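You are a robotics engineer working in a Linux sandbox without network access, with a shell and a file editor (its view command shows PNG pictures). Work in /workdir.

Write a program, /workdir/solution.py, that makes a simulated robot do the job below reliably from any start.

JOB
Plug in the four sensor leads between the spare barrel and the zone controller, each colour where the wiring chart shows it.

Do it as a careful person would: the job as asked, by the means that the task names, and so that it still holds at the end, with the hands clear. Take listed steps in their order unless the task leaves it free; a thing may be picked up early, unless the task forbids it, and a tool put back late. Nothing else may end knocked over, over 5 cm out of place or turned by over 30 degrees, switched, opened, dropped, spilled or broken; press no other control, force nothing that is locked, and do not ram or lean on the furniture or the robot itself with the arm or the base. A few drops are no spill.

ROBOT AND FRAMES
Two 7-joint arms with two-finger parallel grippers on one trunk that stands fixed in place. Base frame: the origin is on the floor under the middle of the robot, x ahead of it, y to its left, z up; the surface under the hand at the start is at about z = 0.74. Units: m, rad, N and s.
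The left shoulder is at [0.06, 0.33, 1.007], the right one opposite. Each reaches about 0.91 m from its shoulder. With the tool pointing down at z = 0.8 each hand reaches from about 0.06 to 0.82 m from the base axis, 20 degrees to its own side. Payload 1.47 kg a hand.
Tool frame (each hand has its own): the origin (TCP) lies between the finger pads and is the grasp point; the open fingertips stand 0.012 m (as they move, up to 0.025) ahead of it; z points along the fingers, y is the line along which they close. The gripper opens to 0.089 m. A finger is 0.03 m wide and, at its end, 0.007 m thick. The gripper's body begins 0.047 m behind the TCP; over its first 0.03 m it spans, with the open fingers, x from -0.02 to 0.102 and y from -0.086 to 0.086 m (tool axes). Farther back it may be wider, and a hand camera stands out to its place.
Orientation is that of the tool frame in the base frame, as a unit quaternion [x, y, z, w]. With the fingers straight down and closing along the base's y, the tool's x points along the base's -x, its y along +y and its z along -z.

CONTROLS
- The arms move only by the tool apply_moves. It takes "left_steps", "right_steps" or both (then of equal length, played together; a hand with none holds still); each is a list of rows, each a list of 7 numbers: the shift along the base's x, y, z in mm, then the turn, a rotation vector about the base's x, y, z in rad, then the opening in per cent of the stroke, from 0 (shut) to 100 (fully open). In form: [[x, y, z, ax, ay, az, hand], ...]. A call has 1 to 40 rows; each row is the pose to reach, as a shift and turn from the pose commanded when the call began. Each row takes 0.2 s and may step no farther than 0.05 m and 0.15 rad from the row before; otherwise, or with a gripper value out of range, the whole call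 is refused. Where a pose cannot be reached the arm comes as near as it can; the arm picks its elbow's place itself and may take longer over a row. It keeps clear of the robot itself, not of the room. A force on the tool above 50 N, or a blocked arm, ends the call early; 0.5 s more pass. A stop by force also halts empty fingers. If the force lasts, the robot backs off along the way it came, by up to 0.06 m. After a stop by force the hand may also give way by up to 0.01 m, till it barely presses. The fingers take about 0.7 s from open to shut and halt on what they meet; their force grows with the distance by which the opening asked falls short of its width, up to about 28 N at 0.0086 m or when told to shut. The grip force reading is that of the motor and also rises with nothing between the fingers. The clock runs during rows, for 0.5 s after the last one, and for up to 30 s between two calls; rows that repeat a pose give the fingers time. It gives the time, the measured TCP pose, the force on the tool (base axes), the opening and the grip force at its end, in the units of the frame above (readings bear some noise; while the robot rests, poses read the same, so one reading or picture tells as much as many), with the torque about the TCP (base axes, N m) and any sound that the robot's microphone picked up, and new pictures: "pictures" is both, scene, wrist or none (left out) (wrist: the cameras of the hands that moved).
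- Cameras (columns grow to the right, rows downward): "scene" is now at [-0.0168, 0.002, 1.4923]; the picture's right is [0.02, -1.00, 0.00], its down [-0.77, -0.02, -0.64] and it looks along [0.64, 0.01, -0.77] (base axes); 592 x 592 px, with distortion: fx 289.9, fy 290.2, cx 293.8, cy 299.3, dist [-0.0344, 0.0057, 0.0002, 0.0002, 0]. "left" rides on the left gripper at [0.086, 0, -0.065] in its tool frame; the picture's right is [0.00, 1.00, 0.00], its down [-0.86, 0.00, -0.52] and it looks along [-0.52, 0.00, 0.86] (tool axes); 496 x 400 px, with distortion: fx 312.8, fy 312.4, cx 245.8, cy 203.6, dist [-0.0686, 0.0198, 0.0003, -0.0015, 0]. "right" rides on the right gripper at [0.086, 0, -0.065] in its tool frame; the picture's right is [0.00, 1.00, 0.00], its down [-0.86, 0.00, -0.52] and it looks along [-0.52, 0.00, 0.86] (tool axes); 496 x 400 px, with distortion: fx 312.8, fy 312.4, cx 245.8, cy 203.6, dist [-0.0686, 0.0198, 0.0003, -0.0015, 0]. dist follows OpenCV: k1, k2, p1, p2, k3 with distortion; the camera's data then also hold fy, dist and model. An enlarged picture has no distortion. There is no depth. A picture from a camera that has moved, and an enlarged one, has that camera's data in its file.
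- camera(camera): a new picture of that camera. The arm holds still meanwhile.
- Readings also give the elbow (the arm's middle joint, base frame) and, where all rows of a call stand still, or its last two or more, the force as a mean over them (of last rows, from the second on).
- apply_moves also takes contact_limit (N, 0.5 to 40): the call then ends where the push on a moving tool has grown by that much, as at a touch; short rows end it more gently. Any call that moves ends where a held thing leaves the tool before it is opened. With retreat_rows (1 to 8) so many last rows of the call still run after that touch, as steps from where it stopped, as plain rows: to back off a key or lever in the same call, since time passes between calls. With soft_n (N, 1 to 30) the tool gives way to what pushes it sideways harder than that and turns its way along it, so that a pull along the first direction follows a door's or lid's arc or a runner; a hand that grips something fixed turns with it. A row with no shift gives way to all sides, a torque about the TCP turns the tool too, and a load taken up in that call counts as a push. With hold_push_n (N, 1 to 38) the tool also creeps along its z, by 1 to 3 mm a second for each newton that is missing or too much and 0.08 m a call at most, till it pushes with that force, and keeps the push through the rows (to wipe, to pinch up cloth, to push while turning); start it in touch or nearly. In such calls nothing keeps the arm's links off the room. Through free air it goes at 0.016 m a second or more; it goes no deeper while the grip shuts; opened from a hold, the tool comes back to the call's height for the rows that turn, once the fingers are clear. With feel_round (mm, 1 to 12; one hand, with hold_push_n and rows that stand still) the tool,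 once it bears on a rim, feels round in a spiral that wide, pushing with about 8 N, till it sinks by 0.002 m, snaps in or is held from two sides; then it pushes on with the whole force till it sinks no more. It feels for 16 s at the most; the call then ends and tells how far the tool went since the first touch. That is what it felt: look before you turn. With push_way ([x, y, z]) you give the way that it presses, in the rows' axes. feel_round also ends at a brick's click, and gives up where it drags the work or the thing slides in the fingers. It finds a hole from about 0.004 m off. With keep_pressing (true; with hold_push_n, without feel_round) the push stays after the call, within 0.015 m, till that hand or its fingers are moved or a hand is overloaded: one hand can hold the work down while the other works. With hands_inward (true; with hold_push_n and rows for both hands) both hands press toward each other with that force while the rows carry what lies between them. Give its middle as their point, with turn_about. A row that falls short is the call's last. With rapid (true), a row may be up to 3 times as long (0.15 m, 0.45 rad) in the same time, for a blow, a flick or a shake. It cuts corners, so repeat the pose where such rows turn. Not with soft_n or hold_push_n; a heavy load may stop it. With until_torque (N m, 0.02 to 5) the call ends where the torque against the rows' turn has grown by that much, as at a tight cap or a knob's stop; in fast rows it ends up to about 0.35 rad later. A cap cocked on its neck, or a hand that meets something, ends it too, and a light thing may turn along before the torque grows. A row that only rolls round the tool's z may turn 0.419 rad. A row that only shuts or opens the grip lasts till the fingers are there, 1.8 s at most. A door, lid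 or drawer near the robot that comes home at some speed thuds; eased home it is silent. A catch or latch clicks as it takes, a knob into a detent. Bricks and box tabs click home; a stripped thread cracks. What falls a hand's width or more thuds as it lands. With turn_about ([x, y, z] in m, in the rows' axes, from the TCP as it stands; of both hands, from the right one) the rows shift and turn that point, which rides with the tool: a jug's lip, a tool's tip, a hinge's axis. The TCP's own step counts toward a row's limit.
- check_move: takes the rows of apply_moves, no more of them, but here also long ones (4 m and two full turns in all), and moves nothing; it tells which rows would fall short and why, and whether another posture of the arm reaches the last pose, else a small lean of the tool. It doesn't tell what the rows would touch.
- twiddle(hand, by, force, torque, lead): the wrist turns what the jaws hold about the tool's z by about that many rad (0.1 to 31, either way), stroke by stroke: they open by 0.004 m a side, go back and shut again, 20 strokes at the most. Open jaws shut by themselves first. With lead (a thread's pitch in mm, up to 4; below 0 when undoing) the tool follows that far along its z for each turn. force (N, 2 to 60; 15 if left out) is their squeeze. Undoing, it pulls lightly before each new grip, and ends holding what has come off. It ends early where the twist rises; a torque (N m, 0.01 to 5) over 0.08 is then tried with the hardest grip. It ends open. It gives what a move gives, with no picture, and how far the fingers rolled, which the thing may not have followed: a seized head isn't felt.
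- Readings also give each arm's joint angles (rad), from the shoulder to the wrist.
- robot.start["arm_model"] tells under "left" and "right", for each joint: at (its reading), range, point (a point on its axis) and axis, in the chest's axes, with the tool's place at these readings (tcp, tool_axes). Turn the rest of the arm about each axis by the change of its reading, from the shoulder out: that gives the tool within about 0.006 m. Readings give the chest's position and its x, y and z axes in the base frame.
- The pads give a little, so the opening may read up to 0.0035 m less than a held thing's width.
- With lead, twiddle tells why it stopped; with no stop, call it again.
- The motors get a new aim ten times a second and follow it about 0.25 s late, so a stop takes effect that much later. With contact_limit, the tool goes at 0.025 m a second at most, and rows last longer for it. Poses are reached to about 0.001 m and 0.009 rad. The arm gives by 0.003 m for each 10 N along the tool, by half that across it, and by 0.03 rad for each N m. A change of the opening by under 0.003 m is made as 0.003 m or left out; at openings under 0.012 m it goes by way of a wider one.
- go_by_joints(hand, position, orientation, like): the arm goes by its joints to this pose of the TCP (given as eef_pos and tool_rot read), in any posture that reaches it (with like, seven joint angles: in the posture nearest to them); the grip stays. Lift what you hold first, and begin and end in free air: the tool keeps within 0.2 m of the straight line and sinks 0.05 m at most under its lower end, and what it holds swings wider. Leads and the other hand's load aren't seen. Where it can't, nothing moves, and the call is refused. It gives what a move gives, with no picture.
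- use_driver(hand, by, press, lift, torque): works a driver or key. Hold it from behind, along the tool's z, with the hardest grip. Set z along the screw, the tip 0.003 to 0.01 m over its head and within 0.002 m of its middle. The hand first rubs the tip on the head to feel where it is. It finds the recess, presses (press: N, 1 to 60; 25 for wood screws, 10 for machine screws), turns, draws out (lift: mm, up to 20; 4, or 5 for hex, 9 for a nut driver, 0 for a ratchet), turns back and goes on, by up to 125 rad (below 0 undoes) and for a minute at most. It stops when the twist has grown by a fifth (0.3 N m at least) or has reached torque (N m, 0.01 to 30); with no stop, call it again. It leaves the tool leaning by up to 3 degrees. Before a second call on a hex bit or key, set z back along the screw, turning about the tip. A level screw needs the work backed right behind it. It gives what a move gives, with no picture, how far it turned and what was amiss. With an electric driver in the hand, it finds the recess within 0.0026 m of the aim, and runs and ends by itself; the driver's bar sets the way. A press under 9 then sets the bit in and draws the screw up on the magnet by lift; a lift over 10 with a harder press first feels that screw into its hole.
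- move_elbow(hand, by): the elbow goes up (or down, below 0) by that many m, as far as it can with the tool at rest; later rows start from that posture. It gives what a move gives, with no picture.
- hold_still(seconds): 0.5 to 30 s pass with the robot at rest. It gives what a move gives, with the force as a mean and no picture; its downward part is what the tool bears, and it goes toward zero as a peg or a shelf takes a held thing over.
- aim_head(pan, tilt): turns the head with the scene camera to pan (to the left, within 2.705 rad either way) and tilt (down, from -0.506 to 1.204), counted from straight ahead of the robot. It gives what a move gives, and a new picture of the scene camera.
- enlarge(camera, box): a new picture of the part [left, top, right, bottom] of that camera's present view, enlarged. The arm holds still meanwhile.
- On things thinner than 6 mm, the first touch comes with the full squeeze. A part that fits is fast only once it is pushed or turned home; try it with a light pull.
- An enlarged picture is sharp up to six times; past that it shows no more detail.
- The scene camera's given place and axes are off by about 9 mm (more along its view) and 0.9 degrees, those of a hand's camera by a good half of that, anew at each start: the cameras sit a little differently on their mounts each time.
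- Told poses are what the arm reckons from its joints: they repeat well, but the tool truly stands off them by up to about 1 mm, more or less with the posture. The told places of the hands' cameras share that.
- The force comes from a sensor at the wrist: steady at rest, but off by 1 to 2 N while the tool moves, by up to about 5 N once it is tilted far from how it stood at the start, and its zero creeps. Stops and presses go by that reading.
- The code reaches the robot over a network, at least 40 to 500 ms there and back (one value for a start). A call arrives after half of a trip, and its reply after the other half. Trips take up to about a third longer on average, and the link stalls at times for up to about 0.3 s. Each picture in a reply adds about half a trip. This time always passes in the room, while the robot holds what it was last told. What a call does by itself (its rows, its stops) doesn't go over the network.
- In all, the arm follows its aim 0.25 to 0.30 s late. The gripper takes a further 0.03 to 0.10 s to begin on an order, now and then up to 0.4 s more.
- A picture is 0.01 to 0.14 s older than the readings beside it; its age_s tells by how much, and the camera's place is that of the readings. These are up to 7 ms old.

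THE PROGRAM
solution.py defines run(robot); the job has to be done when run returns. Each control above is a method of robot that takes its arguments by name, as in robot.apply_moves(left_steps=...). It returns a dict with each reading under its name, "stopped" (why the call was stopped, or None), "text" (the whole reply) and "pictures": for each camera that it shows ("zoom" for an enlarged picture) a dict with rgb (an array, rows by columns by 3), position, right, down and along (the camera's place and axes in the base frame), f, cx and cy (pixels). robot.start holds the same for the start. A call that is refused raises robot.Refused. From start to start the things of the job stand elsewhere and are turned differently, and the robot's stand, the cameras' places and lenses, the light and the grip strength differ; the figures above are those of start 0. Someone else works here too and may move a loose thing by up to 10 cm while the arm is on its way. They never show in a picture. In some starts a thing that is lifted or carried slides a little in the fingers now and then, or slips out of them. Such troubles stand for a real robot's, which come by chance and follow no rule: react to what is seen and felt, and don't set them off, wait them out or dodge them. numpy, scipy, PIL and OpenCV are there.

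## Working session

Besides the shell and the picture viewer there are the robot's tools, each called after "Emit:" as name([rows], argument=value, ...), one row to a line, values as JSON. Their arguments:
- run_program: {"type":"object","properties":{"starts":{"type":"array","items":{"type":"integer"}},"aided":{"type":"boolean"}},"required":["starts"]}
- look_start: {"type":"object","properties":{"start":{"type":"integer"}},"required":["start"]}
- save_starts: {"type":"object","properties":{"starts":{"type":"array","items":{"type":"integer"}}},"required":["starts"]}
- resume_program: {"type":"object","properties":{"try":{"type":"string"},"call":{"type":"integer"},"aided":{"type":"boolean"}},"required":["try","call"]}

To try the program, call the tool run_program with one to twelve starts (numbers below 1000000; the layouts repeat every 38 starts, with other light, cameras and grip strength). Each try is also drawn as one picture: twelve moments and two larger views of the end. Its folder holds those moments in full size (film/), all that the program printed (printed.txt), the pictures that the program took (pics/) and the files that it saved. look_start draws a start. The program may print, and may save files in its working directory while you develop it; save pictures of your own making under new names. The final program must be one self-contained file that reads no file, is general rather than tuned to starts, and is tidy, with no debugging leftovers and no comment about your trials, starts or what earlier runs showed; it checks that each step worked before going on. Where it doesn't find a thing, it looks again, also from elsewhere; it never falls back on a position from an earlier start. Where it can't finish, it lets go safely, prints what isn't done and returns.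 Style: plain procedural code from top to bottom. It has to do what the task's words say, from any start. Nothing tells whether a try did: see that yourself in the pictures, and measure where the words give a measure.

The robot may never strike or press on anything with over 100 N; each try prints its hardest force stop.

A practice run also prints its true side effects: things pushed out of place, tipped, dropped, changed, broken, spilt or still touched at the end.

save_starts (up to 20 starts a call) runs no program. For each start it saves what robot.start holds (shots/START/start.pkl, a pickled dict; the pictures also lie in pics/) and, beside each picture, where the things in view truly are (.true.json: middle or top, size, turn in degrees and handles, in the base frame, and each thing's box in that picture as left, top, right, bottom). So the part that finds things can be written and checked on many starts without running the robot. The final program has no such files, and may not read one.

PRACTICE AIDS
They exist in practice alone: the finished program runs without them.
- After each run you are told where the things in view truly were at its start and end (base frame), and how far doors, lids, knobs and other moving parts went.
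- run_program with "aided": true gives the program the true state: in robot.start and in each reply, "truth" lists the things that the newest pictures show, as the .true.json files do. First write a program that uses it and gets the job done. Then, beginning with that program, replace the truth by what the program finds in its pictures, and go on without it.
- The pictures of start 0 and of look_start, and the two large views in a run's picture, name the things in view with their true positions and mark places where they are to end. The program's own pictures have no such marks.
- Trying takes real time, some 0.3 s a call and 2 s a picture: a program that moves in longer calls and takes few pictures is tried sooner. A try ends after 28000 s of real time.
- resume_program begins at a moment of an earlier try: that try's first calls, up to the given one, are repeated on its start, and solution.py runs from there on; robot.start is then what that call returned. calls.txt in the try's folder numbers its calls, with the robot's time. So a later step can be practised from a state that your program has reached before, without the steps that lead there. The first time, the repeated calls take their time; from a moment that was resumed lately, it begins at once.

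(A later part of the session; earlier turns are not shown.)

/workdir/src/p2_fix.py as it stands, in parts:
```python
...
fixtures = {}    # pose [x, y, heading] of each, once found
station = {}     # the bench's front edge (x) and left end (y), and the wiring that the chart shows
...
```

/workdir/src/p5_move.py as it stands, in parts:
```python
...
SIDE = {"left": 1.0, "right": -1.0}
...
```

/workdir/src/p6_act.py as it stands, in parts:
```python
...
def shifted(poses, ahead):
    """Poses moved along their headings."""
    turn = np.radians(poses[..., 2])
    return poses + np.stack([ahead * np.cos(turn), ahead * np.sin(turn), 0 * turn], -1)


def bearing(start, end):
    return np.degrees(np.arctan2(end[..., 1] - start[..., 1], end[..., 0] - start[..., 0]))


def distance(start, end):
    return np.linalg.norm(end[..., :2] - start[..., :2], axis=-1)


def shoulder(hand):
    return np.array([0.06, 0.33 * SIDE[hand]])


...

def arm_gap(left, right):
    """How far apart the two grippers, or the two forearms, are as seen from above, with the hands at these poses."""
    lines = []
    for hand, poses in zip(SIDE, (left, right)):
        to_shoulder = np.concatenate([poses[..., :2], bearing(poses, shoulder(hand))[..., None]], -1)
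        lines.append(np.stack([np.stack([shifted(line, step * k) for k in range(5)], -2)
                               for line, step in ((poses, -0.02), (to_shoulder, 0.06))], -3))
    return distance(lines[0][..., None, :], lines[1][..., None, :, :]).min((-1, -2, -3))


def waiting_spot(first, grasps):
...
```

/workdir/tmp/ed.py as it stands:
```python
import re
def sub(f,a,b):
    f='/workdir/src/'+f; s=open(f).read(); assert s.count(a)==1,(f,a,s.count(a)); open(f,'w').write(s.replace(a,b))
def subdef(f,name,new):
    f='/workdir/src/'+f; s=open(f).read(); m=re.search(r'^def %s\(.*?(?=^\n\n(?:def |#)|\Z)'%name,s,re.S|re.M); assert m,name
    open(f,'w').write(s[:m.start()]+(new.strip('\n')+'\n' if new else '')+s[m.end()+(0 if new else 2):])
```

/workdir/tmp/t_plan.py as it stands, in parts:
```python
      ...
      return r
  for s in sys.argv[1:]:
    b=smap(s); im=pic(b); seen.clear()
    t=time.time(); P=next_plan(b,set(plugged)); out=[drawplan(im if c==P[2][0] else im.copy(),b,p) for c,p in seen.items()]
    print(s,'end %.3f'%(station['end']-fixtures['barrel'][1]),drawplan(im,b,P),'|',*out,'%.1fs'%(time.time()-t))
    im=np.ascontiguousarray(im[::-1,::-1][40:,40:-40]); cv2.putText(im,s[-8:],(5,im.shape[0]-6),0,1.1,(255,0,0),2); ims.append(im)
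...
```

View /workdir/tmp/a.png

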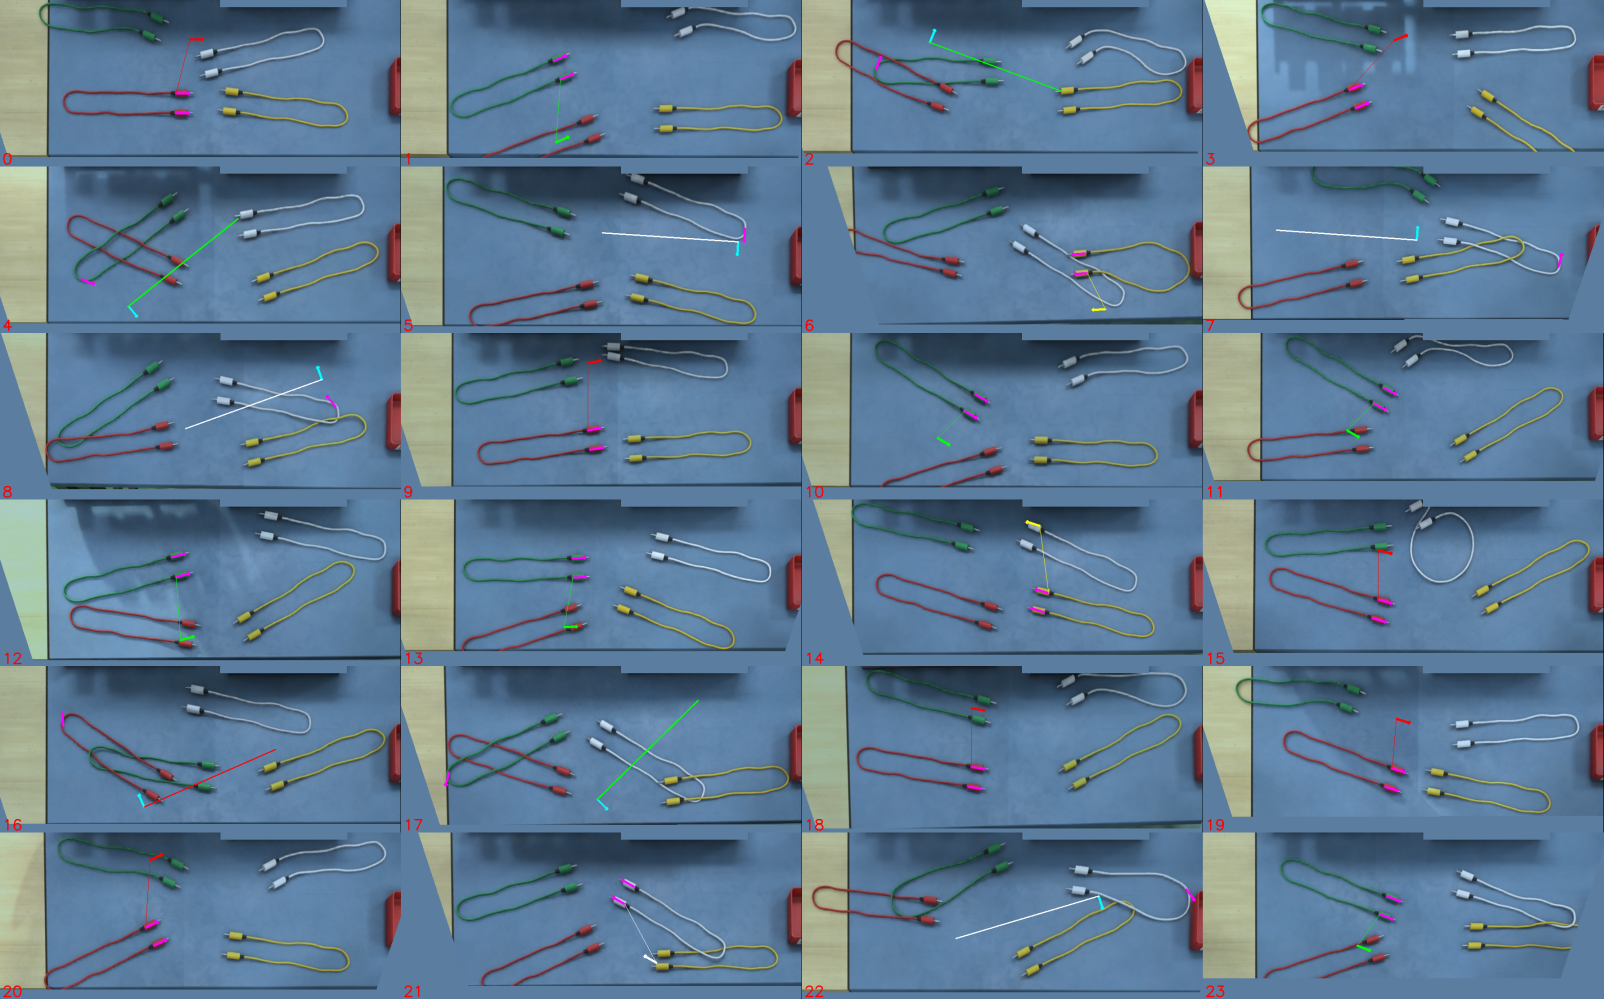

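```bash
cd /workdir/tmp; python3 - <<'E'
from ed import *
subdef('p6_act.py','arm_gap','''
def arm_gap(left, right):
    """How far apart the two grippers are as seen from above, with the hands at these poses. The slimmer forearms count, too."""
    def gap(left, right, step):
        points = [np.stack([shifted(poses, step * k) for k in range(5)], -2) for poses in (left, right)]
        return distance(points[0][..., None, :], points[1][..., None, :, :]).min((-1, -2))

    forearms = [np.concatenate([poses[..., :2], bearing(poses, shoulder(hand))[..., None]], -1) for hand, poses in zip(SIDE, (left, right))]
    return np.minimum(gap(left, right, -0.02), gap(*forearms, 0.06) + 0.04)
''')
s=open('t_plan.py').read().replace("  for s in sys.argv[1:]:","  import replay as R; R.plan_for=plan_for\n  for s in sys.argv[1:]:").replace("'end %.3f'%(station['end']-fixtures['barrel'][1]),","")
open('t_plan.py','w').write(s)
E
python3 t_plan.py $(seq 0 37) | paste - - ; python3 t_plan.py 0 1 7 9 11 18 $(seq 24 37) > /dev/null
```

```text
0 rC1.86 | rC0.04 yC0.07 gR0.61 wC0.03 2.1s	1 gC1.32 | rC0.08 yC0.05 gC0.04 wL0.32 1.9s
2 gL1.72 | rL0.32 yC0.05 gL0.42 wL0.32 3.2s	3 rC2.09 | rC0.18 yC0.12 gR0.69 wL0.28 2.5s
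4 gL1.67 | rL0.44 yC0.02 gL0.44 wC0.03 2.9s	5 wL1.67 | rC0.06 yC0.06 gL0.40 wL0.26 1.9s
6 yC2.03 | rL0.43 yC0.14 gL0.37 wL0.32 2.6s	7 wL2.39 | rC0.04 yL0.45 gR0.69 wL0.50 2.8s
8 wL1.91 | rC0.08 yL0.45 gL0.52 wL0.36 2.9s	9 rC1.59 | rC0.04 yC0.03 gL0.41 wL0.29 2.6s
10 gC1.42 | rC0.07 yC0.03 gC0.03 wL0.33 1.9s	11 gC2.01 | rC0.03 yC0.03 gC0.03 wR0.62 1.7s
12 gC1.21 | rC0.03 yC0.03 gC0.03 wL0.29 2.2s	13 gC1.25 | rC0.05 yC0.06 gC0.03 wC0.03 2.1s
14 yC1.84 | rC0.03 yC0.07 gR0.67 wL0.29 2.4s	15 rC1.64 | rC0.03 yC0.03 gL0.48 wL0.30 3.0s
16 rL1.78 | rL0.51 yC0.04 gL0.66 wL0.31 3.0s	17 gL2.18 | rL0.57 yL0.40 gL0.43 wL0.46 3.2s
18 rC1.83 | rC0.03 yC0.02 gL0.62 wL0.31 2.8s	19 rC1.61 | rC0.03 yC0.03 gL0.37 wC0.03 1.9s
20 rC1.93 | rC0.09 yC0.03 gL0.61 wL0.37 2.5s	21 wC1.86 | rC0.19 yL0.56 gL0.58 wC0.10 2.7s
22 wL2.16 | rL0.38 yL0.42 gL0.47 wL0.33 3.0s	23 gC1.88 | rC0.11 yC0.67 gC0.03 wL0.36 2.7s
24 wL3.18 | rC0.03 yL1.21 NONE wL0.32 2.1s	25 wC3.64 | rL0.86 yL0.42 NONE wC0.06 1.6s
26 gR1.86 | rC0.07 yC0.03 gR0.60 wC0.03 1.9s	27 rC3.01 | rC0.05 yC0.03 NONE wL0.59 1.7s
28 wC4.03 | rC0.05 NONE NONE wC0.03 0.8s	29 wC2.65 | rC0.16 yC0.03 NONE wC0.12 1.0s
30 wC2.39 | rC0.02 yC0.03 NONE wC0.03 1.3s	31 wC2.75 | rC0.02 yL0.60 NONE wC0.03 1.4s
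32 gC1.98 | rC0.12 yC0.03 gC0.63 wL0.30 1.8s	33 gL2.07 | rC0.07 yC0.05 gL0.75 wL0.35 2.2s
34 rC3.13 | rC0.08 yC0.02 NONE wR0.64 1.6s	35 yC2.48 | rC0.05 yC0.03 NONE wC0.06 1.3s
36 wL1.58 | rC0.10 yL0.63 gC0.03 wL0.28 2.0s	37 wL2.97 | rC0.05 yL0.61 NONE wL0.28 1.8s
```

View /workdir/tmp/a.png

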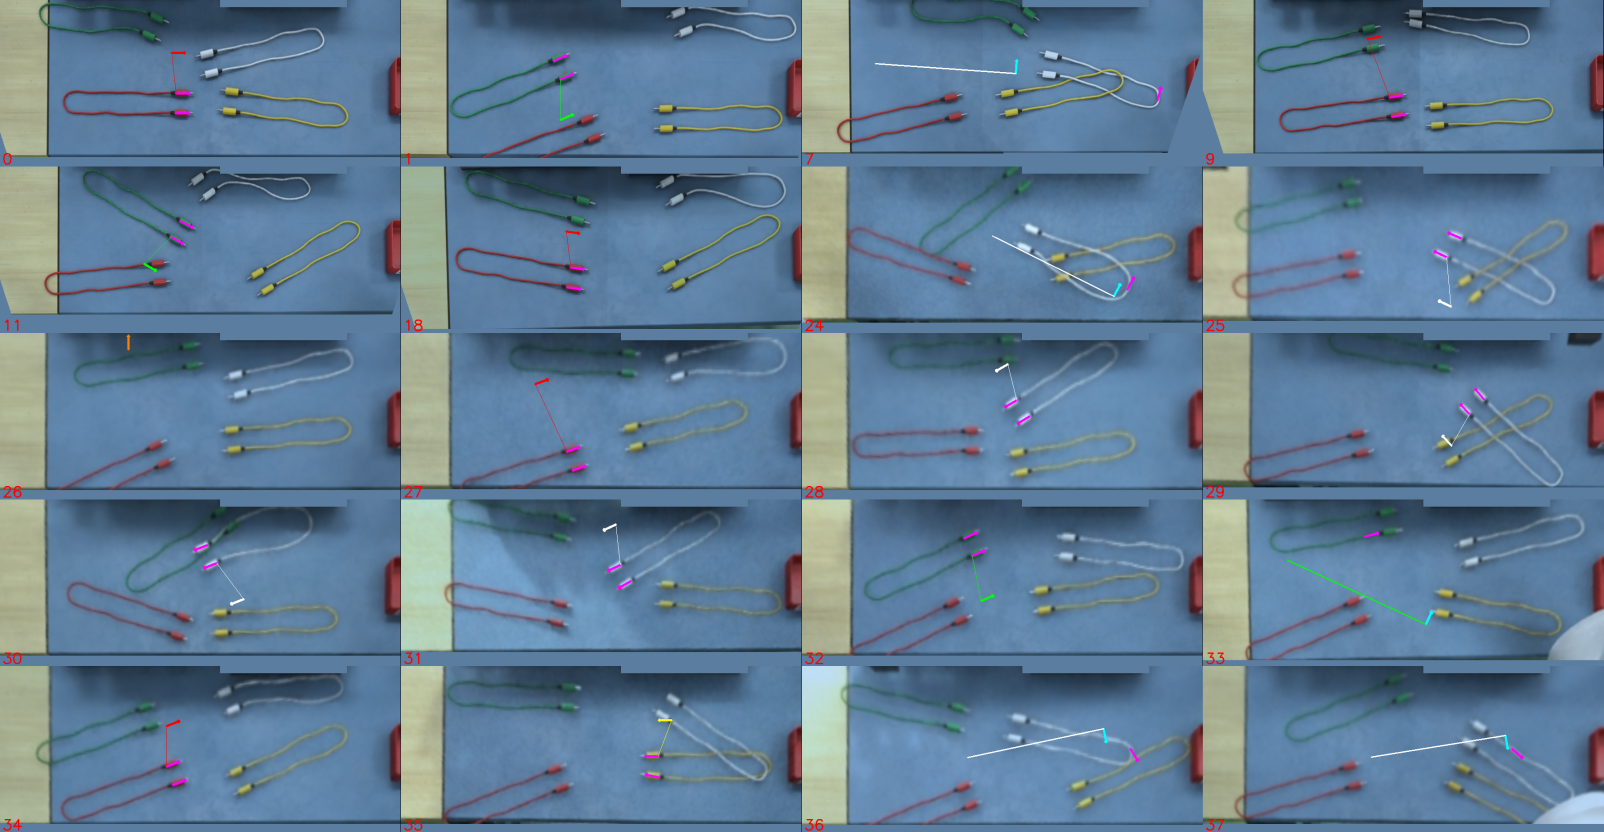

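```bash
cd /workdir && cat build.sh && ./build.sh && wc -l src/*.py solution.py
```

```text
cd /workdir/src; cat p?_*.py dev_a.py $1 > ../solution.py
    71 src/dev_a.py
    12 src/dev_b.py
    26 src/dev_c.py
    72 src/p1_geom.py
   136 src/p2_fix.py
    38 src/p3_cal.py
   140 src/p4_leads.py
   146 src/p5_move.py
   310 src/p6_act.py
   245 src/p7_plan.py
  1158 solution.py
  2354 total
```

```bash
cd /workdir && cat src/p1_geom.py src/p2_fix.py src/p3_cal.py
```

```text
"""Plugs the four sensor leads in between the spare barrel and the zone controller."""
import collections
import itertools

import cv2
import numpy as np
from scipy import ndimage
from scipy.optimize import least_squares, linear_sum_assignment
from scipy.sparse.csgraph import dijkstra
from scipy.spatial.transform import Rotation

BENCH_Z = 0.740
PLUG_Z = BENCH_Z + 0.0065          # axis of a plug that lies on the bench


# ---------------------------------------------------------------- geometry and pictures

def unit(angle):
    """Level unit vector for a heading in degrees."""
    return np.array([np.cos(np.radians(angle)), np.sin(np.radians(angle)), 0.0])


def wrap(angle):
    return (angle + 180.0) % 360.0 - 180.0


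def place(points, poses):
    """Points of a thing (n, 3) at each of its poses (..., [x, y, heading]) in the base frame."""
    poses = np.asarray(poses, float)[..., None, :]
    cos, sin = np.cos(np.radians(poses[..., 2])), np.sin(np.radians(poses[..., 2]))
    x, y, z = np.asarray(points, float).T
    return np.stack([poses[..., 0] + cos * x - sin * y, poses[..., 1] + sin * x + cos * y, z + 0 * cos], -1)


def grid(centre, spans, steps):
    """All combinations of values within spans of centre."""
    axes = [c + s * np.arange(-round(w / s), round(w / s) + 1) for c, w, s in zip(centre, spans, steps)]
    return np.stack(np.meshgrid(*axes, indexing="ij"), -1).reshape(-1, len(axes))


def axes_of(view):
    return np.array([view["right"], view["down"], view["along"]], float)


def project(view, points):
    """Pixels (column, row) of points in a picture."""
    local = (np.asarray(points) - view["position"]) @ axes_of(view).T
    depth = np.maximum(local[..., 2], 1e-3)
    x, y = local[..., 0] / depth, local[..., 1] / depth
    if view.get("dist") is not None:
        k1, k2, p1, p2, k3 = view["dist"]
        r = x * x + y * y
        gain = 1 + r * (k1 + r * (k2 + r * k3))
        x, y = x * gain + 2 * p1 * x * y + p2 * (r + 2 * x * x), y * gain + p1 * (r + 2 * y * y) + 2 * p2 * x * y
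    return np.stack([view["cx"] + view["f"] * x, view["cy"] + view.get("fy", view["f"]) * y], -1)


def sample(image, pixels):
    """Values of a one-channel image at pixels (..., [column, row])."""
    return ndimage.map_coordinates(image, [pixels[..., 1], pixels[..., 0]], order=1, mode="nearest")


def blur(image, sigma):
    return cv2.GaussianBlur(image.astype(np.float32), (0, 0), sigma)


def correlation(values, pattern):
    values = values - values.mean(-1, keepdims=True)
    pattern = pattern - pattern.mean()
    return values @ pattern / (np.linalg.norm(values, axis=-1) * np.linalg.norm(pattern) + 1e-9)


# ---------------------------------------------------------------- barrel, controller and chart
# A fixture's frame: origin on the floor under the middle of its row of sockets, x into the sockets.

SOCKETS = {"barrel": "1234", "controller": "ABCD"}
PITCH = {"barrel": 0.066, "controller": 0.058}
SOCKET_Z = {"barrel": BENCH_Z + 0.062, "controller": BENCH_Z + 0.038}
HALF_WIDTH = {"barrel": 0.147, "controller": 0.123}
FOOT = {"barrel": 0.026, "controller": 0.0}      # where it begins on the bench, behind the sockets
fixtures = {}    # pose [x, y, heading] of each, once found
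station = {}     # the bench's front edge (x) and left end (y), and the wiring that the chart shows
COLOURS = ("red", "yellow", "green", "white")


def socket_points(fixture):
    return np.array([[0.0, (1.5 - k) * PITCH[fixture], SOCKET_Z[fixture]] for k in range(4)])


def fixture_pattern(fixture):
    """Points on the fixture's front and top, and about how bright each is."""
    points, shades = [], []
    for y in np.arange(-HALF_WIDTH[fixture] + 0.003, HALF_WIDTH[fixture], 0.006):
        side = min(abs(y - socket_points(fixture)[:, 1]))
        if fixture == "controller":
            spots = [(0, z, 0.0 if side < 0.024 and 0.074 < z < 0.102 else 0.15) for z in np.arange(0.004, 0.112, 0.008)]
            spots += [(x, 0.125, 1.0 if side < 0.017 and 0.01 < x < 0.038 else 0.8) for x in np.arange(0.004, 0.06, 0.008)]
            spots += [(-0.005, 0.0, 0.3), (-0.012, 0.0, 0.3)]
        else:
            spots = [(0, z, 0.65 if side < 0.02 else 0.2) for z in np.arange(0.05, 0.1, 0.008)]
            spots += [(x, 0.102, 0.65 if side < 0.006 else 0.95) for x in np.arange(0.004, 0.033, 0.008) if side < 0.02]
            spots += [(0.07, 0.105, 0.1 if abs(y) > 0.132 else 0.55), (0.055, 0.1, 0.1 if abs(y) > 0.132 else 0.55)]
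            spots += [(0.02, 0.0, 0.3), (0.012, 0.0, 0.3)]
        points += [[x, y, BENCH_Z + z] for x, z, _ in spots]
        shades += [shade for _, _, shade in spots]
    return np.array(points), np.array(shades)


def find_fixture(view, fixture):
    """Rough pose of a fixture in the head camera's picture, and how well it matches."""
    points, shades = fixture_pattern(fixture)
    grey = blur(view["rgb"].min(2), view["f"] * 0.003)
    pose = [0.58, 0.0, 0.0]
    for spans, steps in (((0.22, 0.45, 0), (0.006, 0.006, 1)), ((0.012, 0.012, 12), (0.002, 0.002, 2))):
        poses = grid(pose, spans, steps)
        scores = np.concatenate([correlation(sample(grey, project(view, place(points, part))), shades) for part in np.array_split(poses, 40)])
        pose = poses[scores.argmax()]
    return pose, scores.max()


def find_sockets(view, fixture, pose):
    """Exact pose of a fixture from its four holes in a hand camera's picture, and how well they match."""
    radii = np.repeat([0.0009, 0.0023, 0.004, 0.0058], 8)
    turn = np.arange(32) * np.pi / 4 + np.repeat(np.arange(4), 8) * np.pi / 8
    rings = np.stack([0 * radii, radii * np.cos(turn), radii * np.sin(turn)], -1)
    shades = np.repeat([0.3, 1.0, 0.0, 0.0] if fixture == "controller" else [0.0, 0.4, 1.0, 1.0], 8)
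    points = (socket_points(fixture)[:, None] + rings).reshape(-1, 3)
    grey, best = blur(view["rgb"].mean(2), 0.6), np.r_[pose, 0.0]
    for spans, steps in (((0.045, 0.04, 4, 0), (0.0015, 0.001, 1, 1)), ((0.004, 0.001, 1, 0.003), (0.0005, 0.0005, 0.25, 0.0005))):
        poses = grid(best, spans, steps)
        scores = np.concatenate([
            correlation(sample(grey, project(view, place(points, part[:, :3]) + part[:, None, 3:] * [0, 0, 1])).reshape(-1, 4, 32),
                        shades).mean(1) for part in np.array_split(poses, 40)])
        best = poses[scores.argmax()]
    return best[:3], scores.max()


def find_edge(view, pose):
    """Where the bench's top ends in front of the controller."""
    x, y = np.meshgrid(np.arange(pose[0] - 0.42, pose[0] - 0.2, 0.002), pose[1] + np.linspace(-0.15, 0.4, 56), indexing="ij")
    light = np.log(sample(blur(view["rgb"][..., 2], 0.7), project(view, np.stack([x, y, BENCH_Z + 0 * x], -1))) + 20)
    shade = np.percentile(light, 70, axis=1)
    like_top = shade > np.median(shade[-30:]) - 0.25
    return x[np.flatnonzero(np.r_[True, ~like_top[1:-30]]).max(), 0]


def is_blue(rgb):
    red, green, blue = np.moveaxis(rgb.astype(np.float32) + 4, -1, 0)
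    return (blue > 1.16 * red) & (blue > 0.97 * green) & (blue > 45)


def find_end(view, pose):
    """Where the blue bench ends, left of the barrel, and the table beside it begins."""
    x, y = np.meshgrid(pose[0] - np.linspace(0.1, 0.28, 30), pose[1] + np.arange(0.1, 0.5, 0.002))
    blue = sample(np.float32(is_blue(view["rgb"])), project(view, np.stack([x, y, BENCH_Z + 0 * x], -1)))
    return y[np.cumsum(blue.mean(1) - 0.4).argmax(), 0]


def glyph_shape(mask):
    x, y, width, height = cv2.boundingRect(mask)
    return blur(cv2.resize(mask[y:y + height, x:x + width].astype(np.float32), (16, 24), interpolation=cv2.INTER_AREA), 1.0).ravel()


def read_glyphs(masks, names):
    """Which of the names each glyph shows; every name occurs once."""
    match = [[correlation(glyph_shape(mask), glyph_shape(cv2.putText(
        np.zeros((140, 140), np.uint8), name, (20, 110), cv2.FONT_HERSHEY_SIMPLEX, 4, 1, 18))) for name in names] for mask in masks]
    rows, columns = linear_sum_assignment(match, maximize=True)
    return columns, np.array(match)[rows, columns].min()


def read_chart(view, middle):
    """For each colour the socket (0 to 3) on the barrel and on the controller; None if the chart isn't legible."""
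    z, y = np.meshgrid(np.arange(0.25, -0.25, -0.001), np.arange(0.35, -0.35, -0.001), indexing="ij")
    pixels = project(view, middle + np.stack([0 * y, y, z], -1)).astype(np.float32)
    sheet = cv2.remap(view["rgb"], pixels, None, cv2.INTER_LINEAR).astype(np.float32)
    light = blur(sheet.max(2), 0.8)
    paper = cv2.morphologyEx(light, cv2.MORPH_CLOSE, np.ones((25, 25)))
    ink = cv2.morphologyEx(np.uint8((light < 0.5 * paper) & (paper > 0.55 * np.percentile(light, 90))), cv2.MORPH_OPEN, np.ones((3, 3)))
    count, labels, boxes, centres = cv2.connectedComponentsWithStats(ink)
    glyphs = []
    for k in range(1, count):
        left, top, width, height = boxes[k, :4]
        around = np.s_[max(top - 5, 0):top + height + 5, max(left - 9, 0):left + width + 9]
        beside = labels[around] != k
        if (22 < height < 48 and 5 < width < height and ink[around][beside].mean() < 0.03
                and np.percentile(light[around][beside], 30) > 0.6 * paper[around].max()):
            glyphs.append(k)
    columns = [sorted((j for j in glyphs if abs(centres[j, 0] - centres[k, 0]) < 20), key=lambda j: centres[j, 1]) for k in glyphs]
    columns = sorted({tuple(column) for column in columns if len(column) == 4}, key=lambda column: centres[column[0], 0])
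    if len(columns) != 2:
        return None
    (digits, digit_match), (letters, letter_match) = [
        read_glyphs([np.uint8(labels == k) for k in column], names) for column, names in zip(columns, SOCKETS.values())]
    bars = []
    for start, end in zip(centres[list(columns[0])], centres[list(columns[1])]):
        line = np.linspace(start, end, 41)[8:-8]
        strips = np.log(np.array([[np.median(sample(sheet[..., c], line + [0, dz])) for c in range(3)] for dz in range(-6, 7)]) + 6)
        strips = strips - np.log(np.median(sheet[light > 0.9 * np.percentile(light, 90)], 0) + 6)
        tints = -np.diff(strips)
        bars.append(tints[np.linalg.norm(tints, axis=1).argmax()])
    wanted = np.array([[1.4, 0.0], [0.2, 1.2], [-1.1, 0.5], [0.0, 0.0]])
    rows = linear_sum_assignment(np.linalg.norm(wanted[:, None] - np.array(bars), axis=2))[1]
    if min(digit_match, letter_match) < 0.3:
        return None
    return {colour: {"barrel": int(digits[row]), "controller": int(letters[row])} for colour, row in zip(COLOURS, rows)}


# ---------------------------------------------------------------- hand cameras

# Edges of a wide open finger: from, to (mm, tool frame) and the way off the finger.
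FINGER_EDGES = [((14.9, 52.0, -3.0), (14.9, 51.9, 10.0), (0, 1, 0)), ((14.9, 47.4, 11.9), (14.9, 50.4, 11.9), (0, 0, 1)),
                ((11.0, 44.1, 10.9), (-11.0, 44.2, 10.9), (0, -1, 0)), ((-15.5, 44.9, 7.0), (-15.5, 44.9, -16.0), (0, -1, 0))]


def corrected(view, error):
    """The picture with its camera shifted and turned by a mounting error, given in the camera's axes."""
    axes = axes_of(view)
    right, down, along = Rotation.from_rotvec(error[3:]).as_matrix() @ axes
    return dict(view, position=view["position"] + error[:3] @ axes, right=right, down=down, along=along)


def fit_mount(view):
    """A hand camera's mounting error from a picture of its open fingers (camera's place in the tool frame).
    Also gives how clearly the fingers stand out."""
    rows = [np.array([a + share * (b - a), b - a, off]) * [1, side, 1] / 1000
            for a, b, off in np.array(FINGER_EDGES) for side in (1, -1) for share in np.linspace(0, 1, 8)]
    points, along, off = np.moveaxis(np.array(rows), 1, 0)
    pixels = project(view, points)
    across = (project(view, points + 0.1 * along) - pixels)[:, ::-1] * [1, -1]
    across *= np.sign(np.sum(across * (project(view, points + off) - pixels), 1))[:, None]
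    across /= np.linalg.norm(across, axis=1, keepdims=True)
    grey, shift, roll = blur(view["rgb"].max(2), 0.8), np.zeros(3), 0.0
    for span, step, rolls, gap in ((0.018, 0.001, [0], 3), (0.003, 0.0005, range(-4, 5), 2), (0.0008, 0.0002, (-0.5, 0, 0.5), 1.2)):
        shifts, best = grid(shift, (span,) * 3, (step,) * 3), (-np.inf,)
        for angle in roll + 0.004 * np.array(rolls):
            pixels = project(corrected(view, np.array([0, 0, 0, 0, 0, angle])), points - shifts[:, None])
            inside = sample(grey, pixels - gap * across)
            rise = sample(grey, pixels + gap * across) - inside
            contrast = (rise / (abs(rise) + 60)).mean(1)
            if contrast.max() > best[0]:
                best = contrast.max(), shifts[contrast.argmax()], angle
        clearness, shift, roll = best
    return np.r_[axes_of(view) @ shift, 0, 0, roll], clearness
```

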